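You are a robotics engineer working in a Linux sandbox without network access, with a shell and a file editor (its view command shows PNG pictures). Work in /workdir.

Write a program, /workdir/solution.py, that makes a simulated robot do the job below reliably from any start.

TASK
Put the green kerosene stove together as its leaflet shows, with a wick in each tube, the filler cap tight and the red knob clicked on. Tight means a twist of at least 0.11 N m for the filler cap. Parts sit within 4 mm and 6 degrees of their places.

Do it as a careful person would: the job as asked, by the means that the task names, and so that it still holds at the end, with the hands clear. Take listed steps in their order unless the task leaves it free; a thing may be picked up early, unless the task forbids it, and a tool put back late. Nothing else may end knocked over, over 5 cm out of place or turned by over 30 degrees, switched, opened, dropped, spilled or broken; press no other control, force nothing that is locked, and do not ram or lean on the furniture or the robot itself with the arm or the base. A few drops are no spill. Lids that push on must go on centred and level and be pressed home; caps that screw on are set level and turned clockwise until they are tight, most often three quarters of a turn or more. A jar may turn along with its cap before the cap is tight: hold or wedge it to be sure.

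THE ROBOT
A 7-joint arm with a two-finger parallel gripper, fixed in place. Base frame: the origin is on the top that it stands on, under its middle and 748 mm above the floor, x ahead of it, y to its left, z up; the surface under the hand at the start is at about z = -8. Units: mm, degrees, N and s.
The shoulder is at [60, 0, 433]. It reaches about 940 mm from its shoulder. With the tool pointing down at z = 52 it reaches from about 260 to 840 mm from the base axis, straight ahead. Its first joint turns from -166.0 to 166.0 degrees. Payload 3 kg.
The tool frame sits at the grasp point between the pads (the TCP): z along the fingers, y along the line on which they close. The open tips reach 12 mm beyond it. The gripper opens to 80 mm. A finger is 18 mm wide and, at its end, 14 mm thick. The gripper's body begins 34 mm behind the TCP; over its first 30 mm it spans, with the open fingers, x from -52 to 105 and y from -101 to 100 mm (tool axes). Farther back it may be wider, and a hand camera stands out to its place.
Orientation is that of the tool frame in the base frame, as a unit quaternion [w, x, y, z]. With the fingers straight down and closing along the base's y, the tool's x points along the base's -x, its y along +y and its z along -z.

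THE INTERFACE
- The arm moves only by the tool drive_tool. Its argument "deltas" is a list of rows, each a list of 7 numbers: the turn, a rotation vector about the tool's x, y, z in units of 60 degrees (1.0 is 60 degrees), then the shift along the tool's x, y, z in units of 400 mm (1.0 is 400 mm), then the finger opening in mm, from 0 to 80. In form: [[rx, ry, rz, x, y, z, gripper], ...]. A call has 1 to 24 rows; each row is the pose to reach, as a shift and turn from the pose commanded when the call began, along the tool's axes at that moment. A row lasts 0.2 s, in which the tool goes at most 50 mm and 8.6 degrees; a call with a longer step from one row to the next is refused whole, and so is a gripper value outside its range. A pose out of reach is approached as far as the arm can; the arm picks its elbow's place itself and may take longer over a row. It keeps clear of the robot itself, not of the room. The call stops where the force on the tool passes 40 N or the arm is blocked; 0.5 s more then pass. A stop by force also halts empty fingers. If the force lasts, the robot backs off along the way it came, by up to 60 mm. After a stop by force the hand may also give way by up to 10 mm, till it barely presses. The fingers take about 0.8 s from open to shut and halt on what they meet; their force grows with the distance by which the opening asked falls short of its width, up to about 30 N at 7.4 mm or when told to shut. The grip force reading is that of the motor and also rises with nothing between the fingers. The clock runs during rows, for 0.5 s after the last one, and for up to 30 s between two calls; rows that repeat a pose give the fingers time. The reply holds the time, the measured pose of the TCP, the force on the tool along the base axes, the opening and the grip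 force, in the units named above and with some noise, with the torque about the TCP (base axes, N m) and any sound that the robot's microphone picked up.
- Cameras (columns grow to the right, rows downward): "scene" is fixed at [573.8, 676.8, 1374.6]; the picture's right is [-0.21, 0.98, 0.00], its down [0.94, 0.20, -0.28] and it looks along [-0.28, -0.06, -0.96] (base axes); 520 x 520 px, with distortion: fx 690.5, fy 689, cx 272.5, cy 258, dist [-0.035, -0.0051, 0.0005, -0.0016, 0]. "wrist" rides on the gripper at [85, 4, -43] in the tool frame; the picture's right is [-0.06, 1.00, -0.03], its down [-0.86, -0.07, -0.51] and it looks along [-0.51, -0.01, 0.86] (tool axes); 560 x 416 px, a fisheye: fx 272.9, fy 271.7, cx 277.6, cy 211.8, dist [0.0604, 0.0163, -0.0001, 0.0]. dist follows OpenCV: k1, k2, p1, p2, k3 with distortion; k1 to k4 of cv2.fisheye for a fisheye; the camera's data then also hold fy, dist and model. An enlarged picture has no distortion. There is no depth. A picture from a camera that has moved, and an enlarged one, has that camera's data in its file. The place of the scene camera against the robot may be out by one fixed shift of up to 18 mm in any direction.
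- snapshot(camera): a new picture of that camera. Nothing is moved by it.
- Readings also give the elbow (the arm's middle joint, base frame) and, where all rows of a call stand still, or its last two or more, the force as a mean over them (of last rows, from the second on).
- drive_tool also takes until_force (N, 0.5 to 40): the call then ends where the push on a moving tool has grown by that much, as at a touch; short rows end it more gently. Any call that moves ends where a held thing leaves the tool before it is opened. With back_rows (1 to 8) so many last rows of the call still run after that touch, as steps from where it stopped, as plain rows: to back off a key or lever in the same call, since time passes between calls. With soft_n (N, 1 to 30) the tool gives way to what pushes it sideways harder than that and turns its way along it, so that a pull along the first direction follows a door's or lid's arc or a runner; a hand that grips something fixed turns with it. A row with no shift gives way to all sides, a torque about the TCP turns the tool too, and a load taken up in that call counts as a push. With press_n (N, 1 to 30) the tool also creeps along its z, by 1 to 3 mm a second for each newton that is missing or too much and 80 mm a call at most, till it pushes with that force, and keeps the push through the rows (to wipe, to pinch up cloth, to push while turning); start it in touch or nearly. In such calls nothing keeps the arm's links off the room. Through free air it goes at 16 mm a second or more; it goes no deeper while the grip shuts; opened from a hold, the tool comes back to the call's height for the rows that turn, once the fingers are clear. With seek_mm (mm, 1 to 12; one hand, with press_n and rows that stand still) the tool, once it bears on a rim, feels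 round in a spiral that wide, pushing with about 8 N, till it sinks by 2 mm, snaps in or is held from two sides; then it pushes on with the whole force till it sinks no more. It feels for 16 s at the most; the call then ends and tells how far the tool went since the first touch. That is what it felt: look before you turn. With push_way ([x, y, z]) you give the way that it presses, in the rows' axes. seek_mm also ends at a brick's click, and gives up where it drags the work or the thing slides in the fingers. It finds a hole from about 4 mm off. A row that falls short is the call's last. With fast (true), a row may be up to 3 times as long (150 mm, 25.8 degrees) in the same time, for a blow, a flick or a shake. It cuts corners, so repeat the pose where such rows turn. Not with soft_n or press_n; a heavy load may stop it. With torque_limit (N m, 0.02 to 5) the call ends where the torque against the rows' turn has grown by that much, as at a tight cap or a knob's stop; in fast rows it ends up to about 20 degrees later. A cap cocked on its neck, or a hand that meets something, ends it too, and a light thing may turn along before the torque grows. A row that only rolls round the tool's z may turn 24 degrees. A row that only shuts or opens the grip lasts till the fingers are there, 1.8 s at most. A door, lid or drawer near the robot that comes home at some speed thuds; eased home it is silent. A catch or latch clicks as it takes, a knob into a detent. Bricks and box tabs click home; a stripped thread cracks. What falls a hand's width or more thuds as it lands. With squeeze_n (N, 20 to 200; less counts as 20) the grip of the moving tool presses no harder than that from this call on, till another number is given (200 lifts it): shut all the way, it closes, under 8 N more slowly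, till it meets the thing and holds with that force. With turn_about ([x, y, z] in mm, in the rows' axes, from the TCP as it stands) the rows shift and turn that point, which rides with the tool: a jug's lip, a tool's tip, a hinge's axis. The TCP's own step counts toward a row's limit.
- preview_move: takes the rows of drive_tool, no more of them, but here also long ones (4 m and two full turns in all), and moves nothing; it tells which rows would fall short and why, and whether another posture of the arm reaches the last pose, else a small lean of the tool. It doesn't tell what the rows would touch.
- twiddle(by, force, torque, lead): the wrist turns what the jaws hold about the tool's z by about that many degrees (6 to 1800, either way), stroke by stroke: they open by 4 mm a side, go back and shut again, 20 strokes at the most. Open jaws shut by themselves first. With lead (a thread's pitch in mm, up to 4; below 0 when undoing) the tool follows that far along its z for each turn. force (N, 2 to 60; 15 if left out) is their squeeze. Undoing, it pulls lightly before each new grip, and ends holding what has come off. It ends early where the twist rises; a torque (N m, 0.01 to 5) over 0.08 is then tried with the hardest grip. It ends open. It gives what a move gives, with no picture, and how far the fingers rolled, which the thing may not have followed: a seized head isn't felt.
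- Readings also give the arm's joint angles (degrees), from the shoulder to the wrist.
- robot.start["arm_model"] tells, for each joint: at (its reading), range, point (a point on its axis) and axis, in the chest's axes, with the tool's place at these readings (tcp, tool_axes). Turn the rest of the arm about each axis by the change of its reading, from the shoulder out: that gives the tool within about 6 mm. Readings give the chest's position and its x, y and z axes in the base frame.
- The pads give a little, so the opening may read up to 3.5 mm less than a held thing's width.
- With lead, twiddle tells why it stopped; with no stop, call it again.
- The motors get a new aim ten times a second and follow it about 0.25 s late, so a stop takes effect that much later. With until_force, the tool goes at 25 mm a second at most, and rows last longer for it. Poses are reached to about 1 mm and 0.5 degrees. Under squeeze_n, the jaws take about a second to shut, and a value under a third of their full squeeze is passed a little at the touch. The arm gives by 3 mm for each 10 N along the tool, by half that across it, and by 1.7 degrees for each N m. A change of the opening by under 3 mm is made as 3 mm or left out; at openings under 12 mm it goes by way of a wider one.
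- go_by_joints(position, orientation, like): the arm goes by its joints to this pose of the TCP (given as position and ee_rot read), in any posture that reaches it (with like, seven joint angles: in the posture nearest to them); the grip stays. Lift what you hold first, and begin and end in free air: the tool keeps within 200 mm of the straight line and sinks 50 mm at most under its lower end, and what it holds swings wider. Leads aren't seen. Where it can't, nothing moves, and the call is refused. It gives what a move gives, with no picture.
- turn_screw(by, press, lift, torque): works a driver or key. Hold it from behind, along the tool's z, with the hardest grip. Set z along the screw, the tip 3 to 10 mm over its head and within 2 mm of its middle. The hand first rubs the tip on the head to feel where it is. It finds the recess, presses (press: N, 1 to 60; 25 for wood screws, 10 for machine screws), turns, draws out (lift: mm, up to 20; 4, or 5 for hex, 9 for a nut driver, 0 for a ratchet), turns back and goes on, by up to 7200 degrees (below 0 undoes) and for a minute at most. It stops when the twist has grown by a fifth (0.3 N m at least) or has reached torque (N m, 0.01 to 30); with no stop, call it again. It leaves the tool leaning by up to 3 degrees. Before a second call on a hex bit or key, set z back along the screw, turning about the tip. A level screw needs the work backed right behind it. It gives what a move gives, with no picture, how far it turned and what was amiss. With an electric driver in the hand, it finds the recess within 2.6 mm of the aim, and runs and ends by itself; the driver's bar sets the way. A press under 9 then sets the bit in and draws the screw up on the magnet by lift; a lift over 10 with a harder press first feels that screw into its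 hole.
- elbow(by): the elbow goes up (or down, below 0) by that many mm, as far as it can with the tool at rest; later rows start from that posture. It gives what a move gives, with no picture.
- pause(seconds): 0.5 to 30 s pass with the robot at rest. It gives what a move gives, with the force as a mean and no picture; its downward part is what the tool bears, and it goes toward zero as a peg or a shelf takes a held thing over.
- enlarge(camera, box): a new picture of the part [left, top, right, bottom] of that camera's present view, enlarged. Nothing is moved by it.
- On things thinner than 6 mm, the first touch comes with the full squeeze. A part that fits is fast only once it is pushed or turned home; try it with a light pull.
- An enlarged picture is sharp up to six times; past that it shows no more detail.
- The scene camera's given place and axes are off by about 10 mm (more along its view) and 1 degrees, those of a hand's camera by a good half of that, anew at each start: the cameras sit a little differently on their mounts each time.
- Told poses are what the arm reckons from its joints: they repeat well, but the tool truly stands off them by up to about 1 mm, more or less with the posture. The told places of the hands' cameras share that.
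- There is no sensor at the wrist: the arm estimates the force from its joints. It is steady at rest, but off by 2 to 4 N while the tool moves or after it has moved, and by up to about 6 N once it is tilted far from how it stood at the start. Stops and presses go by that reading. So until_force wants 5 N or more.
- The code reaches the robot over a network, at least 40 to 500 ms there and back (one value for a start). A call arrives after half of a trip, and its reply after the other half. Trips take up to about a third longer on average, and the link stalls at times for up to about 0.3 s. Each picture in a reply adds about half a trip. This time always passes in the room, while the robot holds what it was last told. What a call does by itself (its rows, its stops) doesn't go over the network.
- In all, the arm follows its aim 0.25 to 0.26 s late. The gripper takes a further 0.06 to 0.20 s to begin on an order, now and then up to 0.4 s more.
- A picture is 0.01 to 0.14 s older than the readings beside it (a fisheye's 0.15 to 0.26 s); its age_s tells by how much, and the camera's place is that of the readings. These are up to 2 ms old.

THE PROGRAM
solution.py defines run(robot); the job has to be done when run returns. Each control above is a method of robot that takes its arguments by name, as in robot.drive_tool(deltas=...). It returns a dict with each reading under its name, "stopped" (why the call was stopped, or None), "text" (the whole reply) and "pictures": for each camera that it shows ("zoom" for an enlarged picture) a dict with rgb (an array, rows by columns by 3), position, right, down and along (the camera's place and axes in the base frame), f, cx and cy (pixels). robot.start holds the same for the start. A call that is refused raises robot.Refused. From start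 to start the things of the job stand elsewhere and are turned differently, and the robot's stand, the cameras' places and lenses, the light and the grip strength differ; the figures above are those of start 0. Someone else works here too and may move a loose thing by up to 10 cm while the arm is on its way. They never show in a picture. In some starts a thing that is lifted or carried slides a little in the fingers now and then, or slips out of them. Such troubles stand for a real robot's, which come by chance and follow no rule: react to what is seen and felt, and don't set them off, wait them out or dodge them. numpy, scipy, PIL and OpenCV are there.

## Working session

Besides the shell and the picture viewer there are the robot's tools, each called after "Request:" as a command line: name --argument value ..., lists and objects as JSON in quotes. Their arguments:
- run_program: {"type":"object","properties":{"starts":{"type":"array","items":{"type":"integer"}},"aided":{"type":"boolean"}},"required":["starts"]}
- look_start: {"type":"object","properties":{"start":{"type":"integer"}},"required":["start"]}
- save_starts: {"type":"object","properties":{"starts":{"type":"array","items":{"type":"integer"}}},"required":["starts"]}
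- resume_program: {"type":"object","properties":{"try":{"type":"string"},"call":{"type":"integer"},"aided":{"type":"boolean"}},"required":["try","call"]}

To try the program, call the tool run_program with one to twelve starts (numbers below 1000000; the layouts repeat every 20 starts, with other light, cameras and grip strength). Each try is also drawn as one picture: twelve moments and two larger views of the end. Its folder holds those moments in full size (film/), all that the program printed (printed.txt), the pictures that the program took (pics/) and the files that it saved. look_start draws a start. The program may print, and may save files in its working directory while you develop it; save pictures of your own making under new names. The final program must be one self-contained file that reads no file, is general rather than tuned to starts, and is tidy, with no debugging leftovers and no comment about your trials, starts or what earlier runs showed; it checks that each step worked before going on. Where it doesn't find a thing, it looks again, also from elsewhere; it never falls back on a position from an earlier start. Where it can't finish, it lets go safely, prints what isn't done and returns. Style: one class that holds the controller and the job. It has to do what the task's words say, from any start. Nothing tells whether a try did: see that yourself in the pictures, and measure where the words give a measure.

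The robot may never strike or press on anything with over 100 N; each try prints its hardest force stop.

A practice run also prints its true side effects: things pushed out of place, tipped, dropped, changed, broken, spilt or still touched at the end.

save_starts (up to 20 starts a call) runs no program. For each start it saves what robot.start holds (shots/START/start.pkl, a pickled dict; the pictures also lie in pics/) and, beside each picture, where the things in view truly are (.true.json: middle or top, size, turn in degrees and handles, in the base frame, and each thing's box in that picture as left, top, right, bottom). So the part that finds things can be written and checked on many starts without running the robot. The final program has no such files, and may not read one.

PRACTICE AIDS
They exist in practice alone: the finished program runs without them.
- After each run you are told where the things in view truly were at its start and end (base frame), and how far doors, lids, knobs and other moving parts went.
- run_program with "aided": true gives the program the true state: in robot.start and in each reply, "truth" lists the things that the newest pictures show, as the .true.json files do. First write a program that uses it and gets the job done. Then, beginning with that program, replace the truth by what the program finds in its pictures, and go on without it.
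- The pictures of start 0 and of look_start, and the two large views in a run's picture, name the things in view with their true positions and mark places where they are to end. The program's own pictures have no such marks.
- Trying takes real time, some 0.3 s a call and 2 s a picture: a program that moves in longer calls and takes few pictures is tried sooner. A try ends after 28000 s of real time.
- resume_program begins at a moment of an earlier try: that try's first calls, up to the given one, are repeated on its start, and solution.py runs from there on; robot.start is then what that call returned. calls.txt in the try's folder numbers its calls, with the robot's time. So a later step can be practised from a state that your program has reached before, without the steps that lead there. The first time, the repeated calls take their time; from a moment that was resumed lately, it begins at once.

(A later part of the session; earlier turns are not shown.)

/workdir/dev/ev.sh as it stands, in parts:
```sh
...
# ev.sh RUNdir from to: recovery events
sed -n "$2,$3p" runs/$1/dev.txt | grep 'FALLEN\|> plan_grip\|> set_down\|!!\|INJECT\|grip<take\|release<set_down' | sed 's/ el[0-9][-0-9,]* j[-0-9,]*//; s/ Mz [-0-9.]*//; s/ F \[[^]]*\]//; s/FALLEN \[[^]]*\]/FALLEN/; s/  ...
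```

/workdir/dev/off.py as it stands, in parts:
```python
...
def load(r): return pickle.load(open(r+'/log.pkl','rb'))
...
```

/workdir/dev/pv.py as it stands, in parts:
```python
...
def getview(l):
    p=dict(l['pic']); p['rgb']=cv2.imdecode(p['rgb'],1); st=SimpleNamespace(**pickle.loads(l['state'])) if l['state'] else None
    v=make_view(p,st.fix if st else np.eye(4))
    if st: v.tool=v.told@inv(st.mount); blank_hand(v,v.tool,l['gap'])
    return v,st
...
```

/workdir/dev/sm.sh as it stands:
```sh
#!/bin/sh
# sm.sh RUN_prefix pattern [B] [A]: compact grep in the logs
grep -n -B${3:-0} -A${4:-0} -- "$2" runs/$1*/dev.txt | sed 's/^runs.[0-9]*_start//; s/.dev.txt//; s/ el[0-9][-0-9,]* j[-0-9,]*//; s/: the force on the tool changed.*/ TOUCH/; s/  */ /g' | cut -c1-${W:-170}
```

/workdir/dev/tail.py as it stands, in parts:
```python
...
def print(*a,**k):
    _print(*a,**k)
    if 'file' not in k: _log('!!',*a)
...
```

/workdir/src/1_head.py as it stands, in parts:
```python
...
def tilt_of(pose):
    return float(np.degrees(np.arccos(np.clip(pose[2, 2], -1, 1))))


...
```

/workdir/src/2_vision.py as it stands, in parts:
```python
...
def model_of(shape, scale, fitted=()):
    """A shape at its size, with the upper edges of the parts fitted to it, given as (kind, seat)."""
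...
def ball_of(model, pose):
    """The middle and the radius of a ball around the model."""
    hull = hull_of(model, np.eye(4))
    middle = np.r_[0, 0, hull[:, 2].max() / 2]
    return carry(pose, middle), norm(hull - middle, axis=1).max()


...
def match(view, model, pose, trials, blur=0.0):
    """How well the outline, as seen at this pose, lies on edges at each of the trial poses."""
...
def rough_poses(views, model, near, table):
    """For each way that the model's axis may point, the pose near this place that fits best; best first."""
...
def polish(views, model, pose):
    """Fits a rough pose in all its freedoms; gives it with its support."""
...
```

View /workdir/runs/036_start314/film.png

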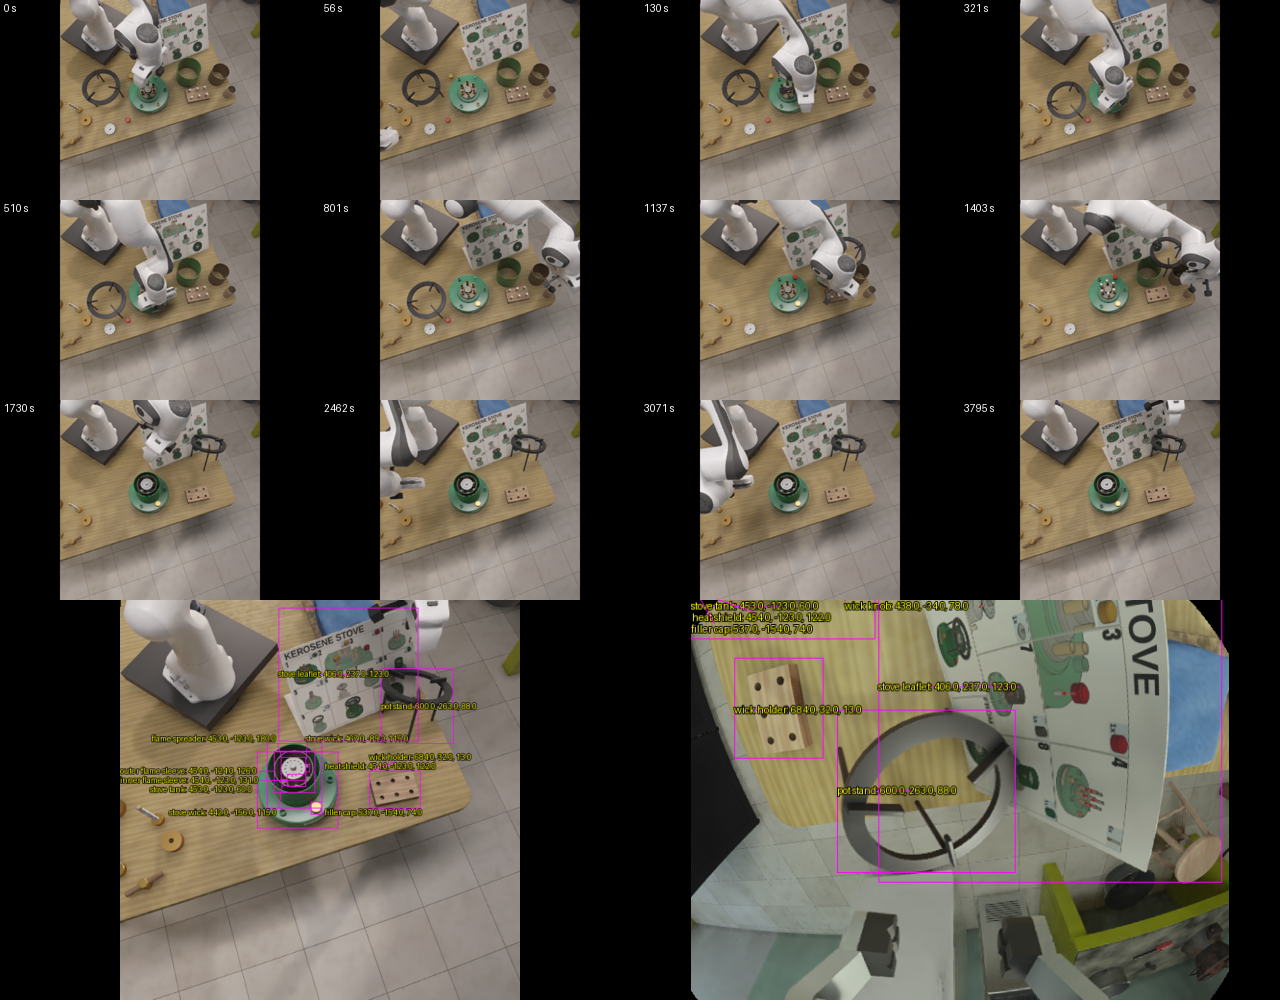

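```bash
cd /workdir && sed -n '725,$p' runs/036_start314/dev.txt | grep "FALLEN" | grep -v nothing | awk '{$1=$1};1' | cut -c1-130 | sort -t q -k2 -r | head -5; echo; sed -n '725,$p' runs/036_start314/dev.txt | grep "FALLEN" | cut -c1-34 | awk '{$1=$1};1' | uniq | head -30 | tr '\n' ' '; echo; grep "> set_down" runs/0{19,24,33,34,35,36}*/dev.txt | grep "part tilt [0-3] " | cut -c6-120
```

```text
FALLEN [607.3 143. -0.4] #185 stand q0.65 [536. 74.9 60.6] tilt 66 err [ -64. -188.1 -27.4] tilt 27
FALLEN [331.3 -47. 54.6] #405 stand q0.65 [341.1 37.4 119. ] tilt 99 err [-258.9 -225.6 31. ] tilt 27
FALLEN [ 597.3 -141. 54.6] #348 stand q0.65 [ 502.7 -135. 84. ] tilt 167 err [ -97.3 -398. -4. ] tilt 27
FALLEN [683.3 -1. -0.4] #417 stand q0.64 [607.5 -4. 94.4] tilt 57 err [ 7.5 -267. 6.4] tilt 27
FALLEN [ 597.3 -141. -0.4] #348 stand q0.64 [ 509.8 -106.4 94.6] tilt 68 err [ -90.2 -369.4 6.6] tilt 27

FALLEN [623.3 305. -0.4] #177 FALLEN [491.3 -17. -0.4] #181 FALLEN [491.3 -17. 54.6] #181 FALLEN [491.3 -17. 109.6] #181 FALLEN [607.3 143. -0.4] #185 FALLEN [465.3 345. -0.4] #189 FALLEN [623.3 305. -0.4] #212 FALLEN [491.3 -17. -0.4] #216 FALLEN [491.3 -17. 54.6] #216 FALLEN [491.3 -17. 109.6] #216 FALLEN [607.3 143. -0.4] #220 FALLEN [465.3 345. -0.4] #224 FALLEN [ 437.3 -171. -0.4] # FALLEN [ 437.3 -171. 54.6] # FALLEN [ 437.3 -171. 109.6] # FALLEN [583.3 463. -0.4] #232 FALLEN [623.3 305. -0.4] #257 FALLEN [491.3 -17. -0.4] #261 FALLEN [491.3 -17. 54.6] #261 FALLEN [491.3 -17. 109.6] #261 FALLEN [607.3 143. -0.4] #265 FALLEN [465.3 345. -0.4] #269 FALLEN [ 437.3 -171. -0.4] # FALLEN [ 437.3 -171. 54.6] # FALLEN [ 437.3 -171. 109.6] # FALLEN [583.3 463. -0.4] #277 FALLEN [757.3 211. -0.4] #281 FALLEN [743.3 415. -0.4] #285 FALLEN [623.3 305. -0.4] #312 FALLEN [491.3 -17. -0.4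] #316 
024_start54/dev.txt:  > set_down stand cost 11.3 (best 11.3) turn 3 tilt 0 part tilt 1 [ 182.4 -293.1]
033_start303/dev.txt:  > set_down knob cost 6.4 (best 6.4) turn 102 tilt 2 part tilt 1 [553.1 165.6]
036_start314/dev.txt:  > set_down stand cost 81.7 (best 81.7) turn -1 tilt 0 part tilt 0 [ 313.2 -292.8]
036_start314/dev.txt:  > set_down stand cost 91.6 (best 91.6) turn -1 tilt 0 part tilt 0 [ 313.9 -292.7]
036_start314/dev.txt:  > set_down stand cost 139.8 (best 139.8) turn -2 tilt 0 part tilt 1 [613.6 237.3]
036_start319/dev.txt:  > set_down inner cost 15.3 (best 15.3) turn 134 tilt 14 part tilt 1 [460.6 241.6]
```

```bash
cd /workdir && cat > dev/t_q.py <<'E'
import re,glob,collections,numpy as np
good=collections.defaultdict(list); bad=[]; ld=collections.defaultdict(list)
for f in sorted(glob.glob('runs/02[4-9]*/dev.txt')+glob.glob('runs/03*/dev.txt')):
    seen=set(); kind=''; pend={}
    for l in open(f):
        m=re.match(r'\s+#(\d+) (track_\w+)<(\w+) ([a-z ]+) ([\d.]+) .*err \[([^\]]*)\]',l)
        if not m: continue
        i,fn,who,sh,q,e=m.groups(); q=float(q); e=np.array(e.split(),float)
        if fn=='track_load':
            kind=sh
            if i in pend:
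                a=pend[i]; b=(q,np.linalg.norm(e[:2])) if q>a[0]+.08 else a; ld[sh].append(b+(f[5:17],i))
            pend[i]=(q,np.linalg.norm(e[:2])); continue
        if i in seen: continue
        seen.add(i)
        if np.linalg.norm(e[:2])<3: good[who,kind].append(q)
        else: bad.append((f[5:17],i,who,kind,q,np.round(np.linalg.norm(e[:2]))))
for k,v in sorted(good.items()): print(k,len(v),np.round(np.percentile(v,[0,2,10,50]),2))
for b in bad: print(*b)
for k,v in ld.items():
    print(k,len(v),np.round(np.percentile([x[0] for x in v],[0,2,10,50]),2),[(a,round(float(b),1),c,d) for a,b,c,d in v if b>2][:8])
E
python dev/t_q.py
```

```text
('line_up', 'cap') 86 [0.48 0.53 0.62 0.78]
('line_up', 'inner') 70 [0.74 0.76 0.81 0.84]
('line_up', 'knob') 478 [0.47 0.68 0.78 0.85]
('line_up', 'outer') 61 [0.7  0.7  0.75 0.84]
('line_up', 'shield') 62 [0.64 0.67 0.71 0.79]
('line_up', 'spreader') 68 [0.73 0.74 0.78 0.83]
('line_up', 'stand') 60 [0.58 0.6  0.65 0.71]
('locate', '') 18 [0.81 0.81 0.83 0.86]
('locate', 'cap') 104 [0.76 0.81 0.83 0.89]
('locate', 'inner') 45 [0.76 0.78 0.81 0.83]
('locate', 'knob') 300 [0.35 0.78 0.82 0.87]
('locate', 'outer') 36 [0.67 0.68 0.71 0.77]
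('locate', 'shield') 42 [0.48 0.53 0.63 0.74]
('locate', 'spreader') 48 [0.69 0.69 0.72 0.86]
('locate', 'stand') 42 [0.59 0.59 0.65 0.75]
('survey', '') 62 [0.83 0.83 0.86 0.89]
('survey', 'cap') 17 [0.76 0.77 0.79 0.85]
('survey', 'inner') 10 [0.78 0.79 0.83 0.88]
('survey', 'knob') 32 [0.79 0.81 0.82 0.84]
('survey', 'outer') 5 [0.78 0.78 0.78 0.8 ]
('survey', 'shield') 10 [0.76 0.77 0.79 0.85]
('survey', 'spreader') 13 [0.76 0.76 0.76 0.8 ]
('survey', 'stand') 12 [0.76 0.76 0.77 0.81]
024_start57/ 23 survey  0.29 51.0
025_start53/ 37 locate  0.16 72.0
033_start303 43 locate knob 0.33 3.0
036_start303 59 locate knob 0.25 7.0
036_start313 53 locate knob 0.29 5.0
036_start315 35 line_up cap 0.43 51.0
036_start315 36 line_up cap 0.37 51.0
036_start315 37 line_up cap 0.24 51.0
cap 98 [0.5  0.82 0.9  0.97] [(0.96, 2.1, '024_start54/', '46'), (0.94, 2.4, '024_start54/', '47'), (0.5, 3.8, '025_start17/', '154'), (0.97, 2.6, '033_start300', '68'), (0.97, 2.1, '036_start317', '37')]
knob 94 [0.34 0.48 0.79 0.92] [(0.34, 4.0, '025_start1/d', '151'), (0.86, 4.2, '025_start16/', '230'), (0.69, 3.6, '025_start16/', '231'), (0.72, 6.2, '025_start17/', '224'), (0.48, 2.3, '036_start316', '41'), (0.98, 2.3, '036_start317', '43')]
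inner 72 [0.67 0.71 0.85 0.92] [(0.73, 2.3, '024_start41/', '79')]
spreader 68 [0.63 0.63 0.68 0.78] [(0.7, 2.1, '036_start316', '83'), (0.71, 2.2, '036_start316', '84')]
outer 62 [0.85 0.87 0.89 0.93] []
shield 66 [0.57 0.64 0.82 0.9 ] [(0.57, 2.3, '036_start316', '119')]
stand 71 [0.44 0.49 0.63 0.73] []
```

```bash
cd /workdir && W=175 dev/sm.sh 036_start303 '#59 track_tank<locate tank 0.25' 16 0 | head -17; echo; W=175 dev/sm.sh 036_start313 '#53 track_tank<locate tank 0.29' 14 0 | head -15; grep "#177" runs/036_start314/dev.txt; RAW=1 S=0.6 python dev/pv.py 036_start314 4 177 178 179 180
```

```text
352- #57 track_load<line_up held wick 0.93 [397.5 294.6 137.3] tilt 0.8 slide [-0.1 -0. 0. ] [-0.8 -0.3 -0. ]
353- #57 track_load<line_up held wick 0.93 [397.5 294.6 137.4] tilt 0.8 slide [-0.1 -0. 0. ] [-0.9 -0.3 -0. ]
354- #57 track_tank<line_up tank 0.86 [423. 318.2 -8.2] tilt 0.0 yaw 103.4 err [-0. 0.2 0.9] tilt 0 yaw -0.6 
355-252 t651 follow<place [398.1 294.8 186.8] h104 F [1.9 1. 1.1] Mz -0.07 g 9.7 28.3
356-253 t653 follow<feel<lower [397.6 295.4 160.5] h104 F [-0.3 -0.8 1.9] Mz -0.1 g 9.7 28.4
357- #58 track_load<line_up held wick 1.00 [397.8 295.2 111. ] tilt 0.2 slide [-0. -0.1 -0. ] [-0.3 0.1 -0. ]
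358- #58 track_load<line_up held wick 1.00 [397.8 295.2 111. ] tilt 0.2 slide [-0. -0.1 0. ] [-0.3 0. -0. ]
359- #58 track_tank<line_up tank 0.81 [423. 318.2 -8.2] tilt 0.0 yaw 103.4 err [0. 0.2 0.9] tilt 0 yaw -0.6 
360-255 t654 follow<settle<place [397.9 295.4 160.7] h104 F [-0.5 -0.9 1.6] Mz -0.1 g 9.7 28.1
361-256 t656 follow<feel<place [398. 295.4 153.1] h104 F [ 0.3 -1.8 1.4] Mz -0.22 g 9.7 28.2 stopped in row 5 TOUCH
362-257 t657 follow<feel<place [398. 295.3 153. ] h104 F [ 0. -2. 2.2] Mz -0.22 g 9.7 27.4 stopped in row 2 TOUCH
363-258 t659 place [398.1 295.1 148. ] h104 F [ 0.1 -1.3 0.8] Mz -0.2 g 9.7 28.0
364-259 t669 place [389.7 296.5 123.8] h103 F [ 2.2 -10.5 12.5] Mz -0.32 g 9.7 27.9 the tool went since the first touch: [-8.6, 1.3, -0.3]
365-260 t670 release<place [389.7 296.6 123.7] h103 F [ 0.6 -1.7 0.6] Mz -0.28 g 17.6 0.1
366-261 t672 follow<rise<place [388.3 297.8 145.1] h103 F [-0.6 -0.8 -0.1] Mz -0.23 g 17.6 0.1
367-262 t674 follow<fly<inspect [404.2 295.8 233.4] h104 F [ 0.1 -1.2 0.7] Mz -0.28 g 17.6 0.0
368: #59 track_tank<locate tank 0.25 [422.7 317.6 -8.2] tilt 0.0 yaw 104.0 err [ 6.7 -0.4 0.9] tilt 0 yaw 2.0 

288-231 t620 follow<feel<lower [418.6 450.6 166.9] h78 F [-0.4 1.3 2.1] Mz 0.15 g 9.8 30.9
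289- #52 track_load<line_up held wick 0.90 [418.7 450.3 116.2] tilt 0.4 slide [-0. 0. 0.1] [ 0.2 0.2 -0. ]
290- #52 track_load<line_up held wick 0.90 [418.7 450.3 116.2] tilt 0.4 slide [-0. 0. 0.1] [ 0.2 0.2 -0. ]
291- #52 track_tank<line_up tank 0.85 [451.3 460.7 -6. ] tilt 0.0 yaw 138.0 err [ 0.3 -0.3 -0.3] tilt 0 yaw -0.0 
292-233 t622 follow<settle<place [417.8 449.4 166.6] h78 F [0.6 1.8 0.5] Mz 0.19 g 9.8 31.6
293-234 t623 follow<settle<place [417.9 449.4 166.7] h78 F [0.5 1.4 0.4] Mz 0.19 g 9.8 30.6
294-235 t624 follow<settle<place [418.7 450. 167. ] h78 F [0.1 2.6 1. ] Mz 0.17 g 9.8 31.0
295-236 t626 follow<feel<place [418.7 449.9 159.5] h78 F [1.6 3.1 2.3] Mz 0.0 g 9.8 31.3 stopped in row 5 TOUCH
296-237 t627 follow<feel<place [418.6 449.9 159.4] h78 F [1.1 1.9 1.7] Mz 0.08 g 9.8 31.7 stopped in row 2 TOUCH
297-238 t629 place [418.9 449.9 153.1] h78 F [0. 1.2 1.7] Mz -0.02 g 9.8 30.9
298-239 t640 place [413.3 445.9 129.4] h78 F [-1.4 2.9 0.3] Mz 0.05 g 9.8 31.2 the tool went since the first touch: [-5.0, -4.6, -0.4] stopped in row 4: it sank and bears agai
299-240 t641 release<place [413.8 445.7 129.4] h78 F [0.3 1.2 0.2] Mz 0.02 g 18.0 0.1
300-241 t642 follow<rise<place [413.7 445.8 154.2] h78 F [ 1.4 1.8 -0.2] Mz 0.03 g 18.0 0.0
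301-242 t644 follow<fly<inspect [417.6 450.8 240. ] h78 F [1.6 1.2 0.2] Mz 0.19 g 18.0 0.0
302: #53 track_tank<locate tank 0.29 [450.6 459.9 -6. ] tilt 0.0 yaw 138.0 err [ 4.6 2.9 -0.3] tilt 0 yaw 0.0 
   FALLEN [623.3 305.   -0.4] #177 stand q0.55 [584.5 271.7 107.5] tilt 133 err [-15.5   8.7  19.5] tilt 27
```

View /workdir/v/a.png

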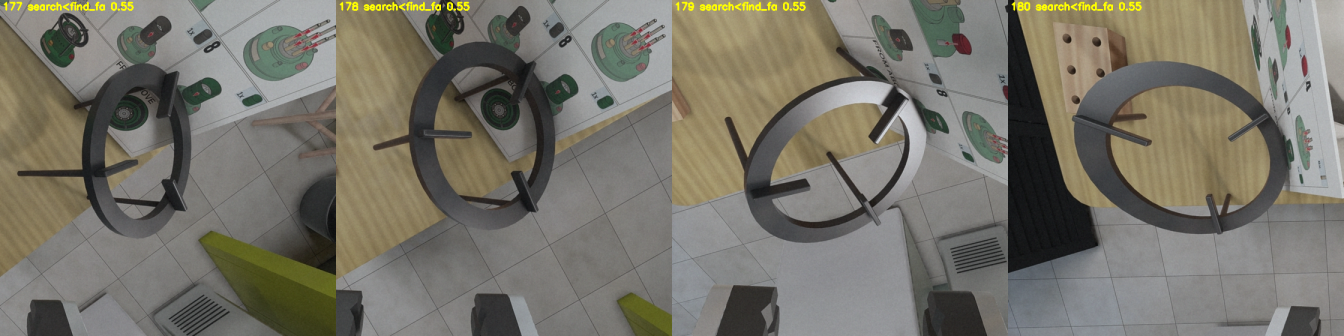

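```bash
cd /workdir; cat > dev/t_st.py <<'E'
from pv import *
L=load('runs/036_start314')['pics']
vs=[]
for i in range(177,181):
    v,st=getview(L[i]); v.screens=L[i]['fits'][0][3]; vs.append(v)
m=model_of('stand',st.scale); t=time.time()
rp=rough_poses(vs,m,np.array([623.3,305,-.4]),st.table); print(time.time()-t)
starts=[]
for k,p in enumerate(rp):
    if all(tilt_of(inv(o)@p)>25 for o in starts):
        starts.append(p)
        q,s=polish(vs,m,p); print(k,ball_of(m,p)[0],p[:3,2],'->',ball_of(m,q)[0],q[:3,2],'%.2f'%s)
        if len(starts)>6: break
print([t for t in L[177]['pic']['truth'] if t['name']=='pot stand'])
E
python dev/t_st.py
```

```text
8.268667936325073
0 [595.89 268.45 111.62] [-0.15  0.7  -0.7 ] -> [584.47 271.72 107.39] [-0.17  0.72 -0.68] 0.55
1 [559.34 305.   138.89] [ 0.44 -0.23 -0.87] -> [561.29 307.   138.05] [ 0.44 -0.23 -0.87] 0.53
2 [568.48 314.14  93.43] [-0.84  0.31 -0.44] -> [564.45 308.06  85.97] [-0.86  0.39 -0.34] 0.53
4 [595.89 286.73 147.99] [-0.02  0.18 -0.98] -> [595.05 277.82 146.73] [ 0.03  0.04 -1.  ] 0.51
6 [623.3  277.59  66.16] [0.69 0.69 0.25] -> [617.59 271.72  77.11] [0.64 0.77 0.09] 0.51
7 [577.61 295.86 120.71] [ 0.87 -0.15 -0.47] -> [565.55 287.6  132.91] [ 0.78 -0.26 -0.56] 0.51
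9 [577.61 295.86 102.53] [0.11 0.81 0.57] -> [569.19 286.86 105.97] [-0.05  0.87  0.49] 0.52
[{'name': 'pot stand', 'centre': [600.0, 263.0, 88.0], 'size': [202.0, 202.0, 149.0], 'yaw': 81.0, 'tilt': 27, 'foot_top_z': [-41.0, 217.0]}]
```

```bash
cd /workdir && cat > dev/t_st.py <<'E'
from pv import *
L=load('runs/036_start314')['pics']
vs=[]
for i in range(177,181):
    v,st=getview(L[i]); v.screens=L[i]['fits'][0][3]; vs.append(v)
m=model_of('stand',st.scale); t=time.time()
ring=SimpleNamespace(shape='stand',drums=m.drums[:1],lines=[],scale=m.scale)
rp=rough_poses(vs,ring,np.array([623.3,305,-.4]),st.table); print(time.time()-t)
starts=[]
for k,p in enumerate(rp):
    if all(tilt_of(inv(o)@p)>25 for o in starts):
        starts.append(p)
        q,s=polish(vs,m,p); print(k,ball_of(m,p)[0],p[:3,2],'->',ball_of(m,q)[0],q[:3,2],'%.2f'%s)
        if len(starts)>6: break
E
python dev/t_st.py; cat dev/t_f.py; ls dev/cases | head -50 | tr '\n' ' '
```

```text
4.124670743942261
0 [603.73 262.32  74.72] [-0.22  0.38  0.9 ] -> [599.3  262.81  87.38] [-0.18  0.41  0.89] 0.95
4 [553.15 371.26 129.78] [ 0.33 -0.9  -0.27] -> [554.4  382.82 140.97] [ 0.32 -0.85 -0.42] 0.52
5 [579.48 311.6  134.48] [ 0.21 -0.36 -0.91] -> [583.86 316.38 139.5 ] [ 0.1  -0.28 -0.95] 0.53
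10 [575.82 282.69 108.78] [-0.33  0.71  0.62] -> [578.22 276.96  99.59] [-0.16  0.78  0.61] 0.54
16 [596.16 259.77 111.38] [0. 0. 1.] -> [586.32 258.46 100.31] [-0.11  0.18  0.98] 0.53
19 [545.88 320.29 126.95] [ 0.59 -0.41 -0.69] -> [556.75 321.55 137.39] [ 0.49 -0.37 -0.79] 0.52
24 [610.17 270.3   82.81] [-0.6   0.22  0.77] -> [612.09 263.29  81.35] [-0.47  0.32  0.82] 0.56
from pv import *
def case(n):
    ls=pickle.load(open('dev/cases/%02d.pkl'%n,'rb')); kind,t,hint,sc=ls[0]['case']; V=[getview(l)[0] for l in ls]; st=getview(ls[0])[1]
    for v in V: v.screens=sc
    return kind,t,hint,V,st,model_of(kind,st.scale)
def one(n):
    kind,t,hint,V,st,m=case(n); t0=time.time(); lift=55*(t['foot_top_z'][0]-st.table>40)
    p,q=(spot_fallen(V,m,hint[:3,3]+(0,0,lift),st.table,[])+[(hint,0)])[0]; top=143 if kind=='stand' else max(d.high for d in m.drums)
    e=norm(carry(p,(0,0,top/2*m.scale))-t['centre']); pickle.dump((p,q),open('dev/cases/%02d.res'%n,'wb'))
    return '%d %s q%.2f e%.0f t%d/%.0f %.0fs'%(n,kind[:4],q,e,t['tilt'],tilt_of(p),time.time()-t0)+(' BAD' if e>4 or abs(t['tilt']-tilt_of(p))>6 else '')
if __name__=='__main__': print(' | '.join(pmap(one,[int(a) for a in sys.argv[1:]] or range(44))))
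00.pkl 00.res 01.pkl 01.res 02.pkl 02.res 03.pkl 03.res 04.pkl 04.res 05.pkl 05.res 06.pkl 06.res 07.pkl 07.res 08.pkl 08.res 09.pkl 09.res 10.pkl 10.res 11.pkl 11.res 12.pkl 12.res 13.pkl 13.res 14.pkl 14.res 15.pkl 15.res 16.pkl 16.res 17.pkl 17.res 18.pkl 18.res 19.pkl 19.res 20.pkl 20.res 21.pkl 21.res 22.pkl 22.res 23.pkl 23.res 24.pkl 24.res 
```

```bash
cd /workdir && W=190 dev/sm.sh 036_start304 '!! heat' 9 0; W=190 dev/sm.sh 036_start318 'the tool went' 3 0; cat dev/ed.py
```

```text
579- > plan_grip shield cost 28.1 strain 28.0 turn -4 tilt 1 slant 0
580-373 t872 follow<fly<take [ 73.1 410.4 248.9] h129 F [1.2 2.7 0. ] Mz -0.05 g 16.6 0.0
581- #96 confirm<take shield 0.67 [116.1 448.1 48.9] tilt 1.1 err [-1. -0.2 -0.9] tilt 0 
582- #96 confirm<take shield 0.68 [116.1 448.2 48.9] tilt 1.1 err [-1. -0.2 -0.9] tilt 0 
583-375 t876 follow<feel<lower [ 72.9 410.3 198.9] h129 F [0.3 0.9 2.3] Mz 0.09 g 16.6 0.2
584- #97 confirm<take shield 0.67 [115.6 448.5 48.9] tilt 1.1 err [-1.5 0.2 -0.9] tilt 0 
585- #97 confirm<take shield 0.68 [115.6 448.5 48.9] tilt 1.1 err [-1.5 0.2 -0.9] tilt 0 
586-377 t880 follow<feel<lower [ 72.4 411.2 165.6] h129 F [-0.5 2.6 3.2] Mz -0.04 g 16.6 0.2 stopped in row 14 TOUCH
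587-378 t881 follow<feel<lower [ 72.5 411. 165.6] h129 F [-0.6 1.5 3.7] Mz -0.05 g 16.6 0.4 stopped in row 3 TOUCH
588:!! heat shield: the hand met something on its way down
417-309 t806 follow<feel<place [243.8 512.6 162.5] h162 F [-0.7 -1. -0.6] Mz 0.01 g 9.6 34.9 stopped in row 5 TOUCH
418-310 t807 follow<feel<place [243.9 512.8 162.5] h162 F [-0.4 -0.1 -0.7] Mz -0.01 g 9.6 35.0 stopped in row 3 TOUCH
419-311 t809 place [243.5 512.6 155.5] h162 F [ 0.9 -2.2 -2.7] Mz 0.04 g 9.6 35.1
420:312 t827 place [239.3 511.5 132.8] h162 F [-1. -5.4 8.1] Mz -0.09 g 9.6 34.7 the tool went since the first touch: [-4.5, -1.3, -0.4]
import re
def sub(f,a,b):
    p='/workdir/src/'+{1:'1_head.py',2:'2_vision.py',3:'3_job.py'}[f]; s=open(p).read()
    assert s.count(a)==1,(s.count(a),a); open(p,'w').write(s.replace(a,b))
def fn(f,name,new):
    """replace a function/method by new text (may hold several defs, or be empty)"""
    p='/workdir/src/'+{1:'1_head.py',2:'2_vision.py',3:'3_job.py'}[f]; s=open(p).read(); import ast
    n=[n for top in ast.parse(s).body for n in ([top]+(top.body if isinstance(top,ast.ClassDef) else [])) if isinstance(n,ast.FunctionDef) and n.name==name]; assert len(n)==1,name
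    n=n[0]; L=s.split('\n'); a=min([n.lineno]+[d.lineno for d in n.decorator_list])-1; b=n.end_lineno
    if not new.strip():
        while b<len(L)-1 and not L[b].strip(): b+=1
    L[a:b]=new.strip('\n').split('\n') if new.strip() else []; open(p,'w').write('\n'.join(L))
```

```bash
cd /workdir && sed -n '555,605p' runs/036_start304/dev.txt | grep -v "tank 0.[0-3]" | sed 's/ el[0-9][-0-9,]* j[-0-9,]*//; s/  */ /g' | cut -c1-150 | grep -v "confirm\|follow<f[le][ye]" ; K=1.3 python dev/pv.py 036_start304 2 95 98
```

```text
 #95 track_tank<locate tank 0.54 [119.3 447.7 -7. ] tilt 0.0 yaw 128.4 err [ 0.3 -0.3 -1.3] tilt 0 yaw -0.6 
 #95 locate shield 0.71 [116.4 448.1 48.9] tilt 1.1 err [-0.6 -0.2 -0.9] tilt 0 
 #95 locate shield 0.46 [118.3 449. 47.2] tilt 2.0 err [-0.9 -0.4 -2.6] tilt 0 
 > plan_grip shield cost 28.1 strain 28.0 turn -4 tilt 1 slant 0
!! heat shield: the hand met something on its way down
379 t882 follow<rise<withdraw [ 72. 409.8 195.4] h129 F [0.4 0.5 0.3] Mz -0.13 g 16.6 0.0
 #98 track_tank<locate tank 0.48 [118.5 447.7 -7. ] tilt 0.0 yaw 127.8 err [-0.5 -0.3 -1.3] tilt 0 yaw -1.2 
```

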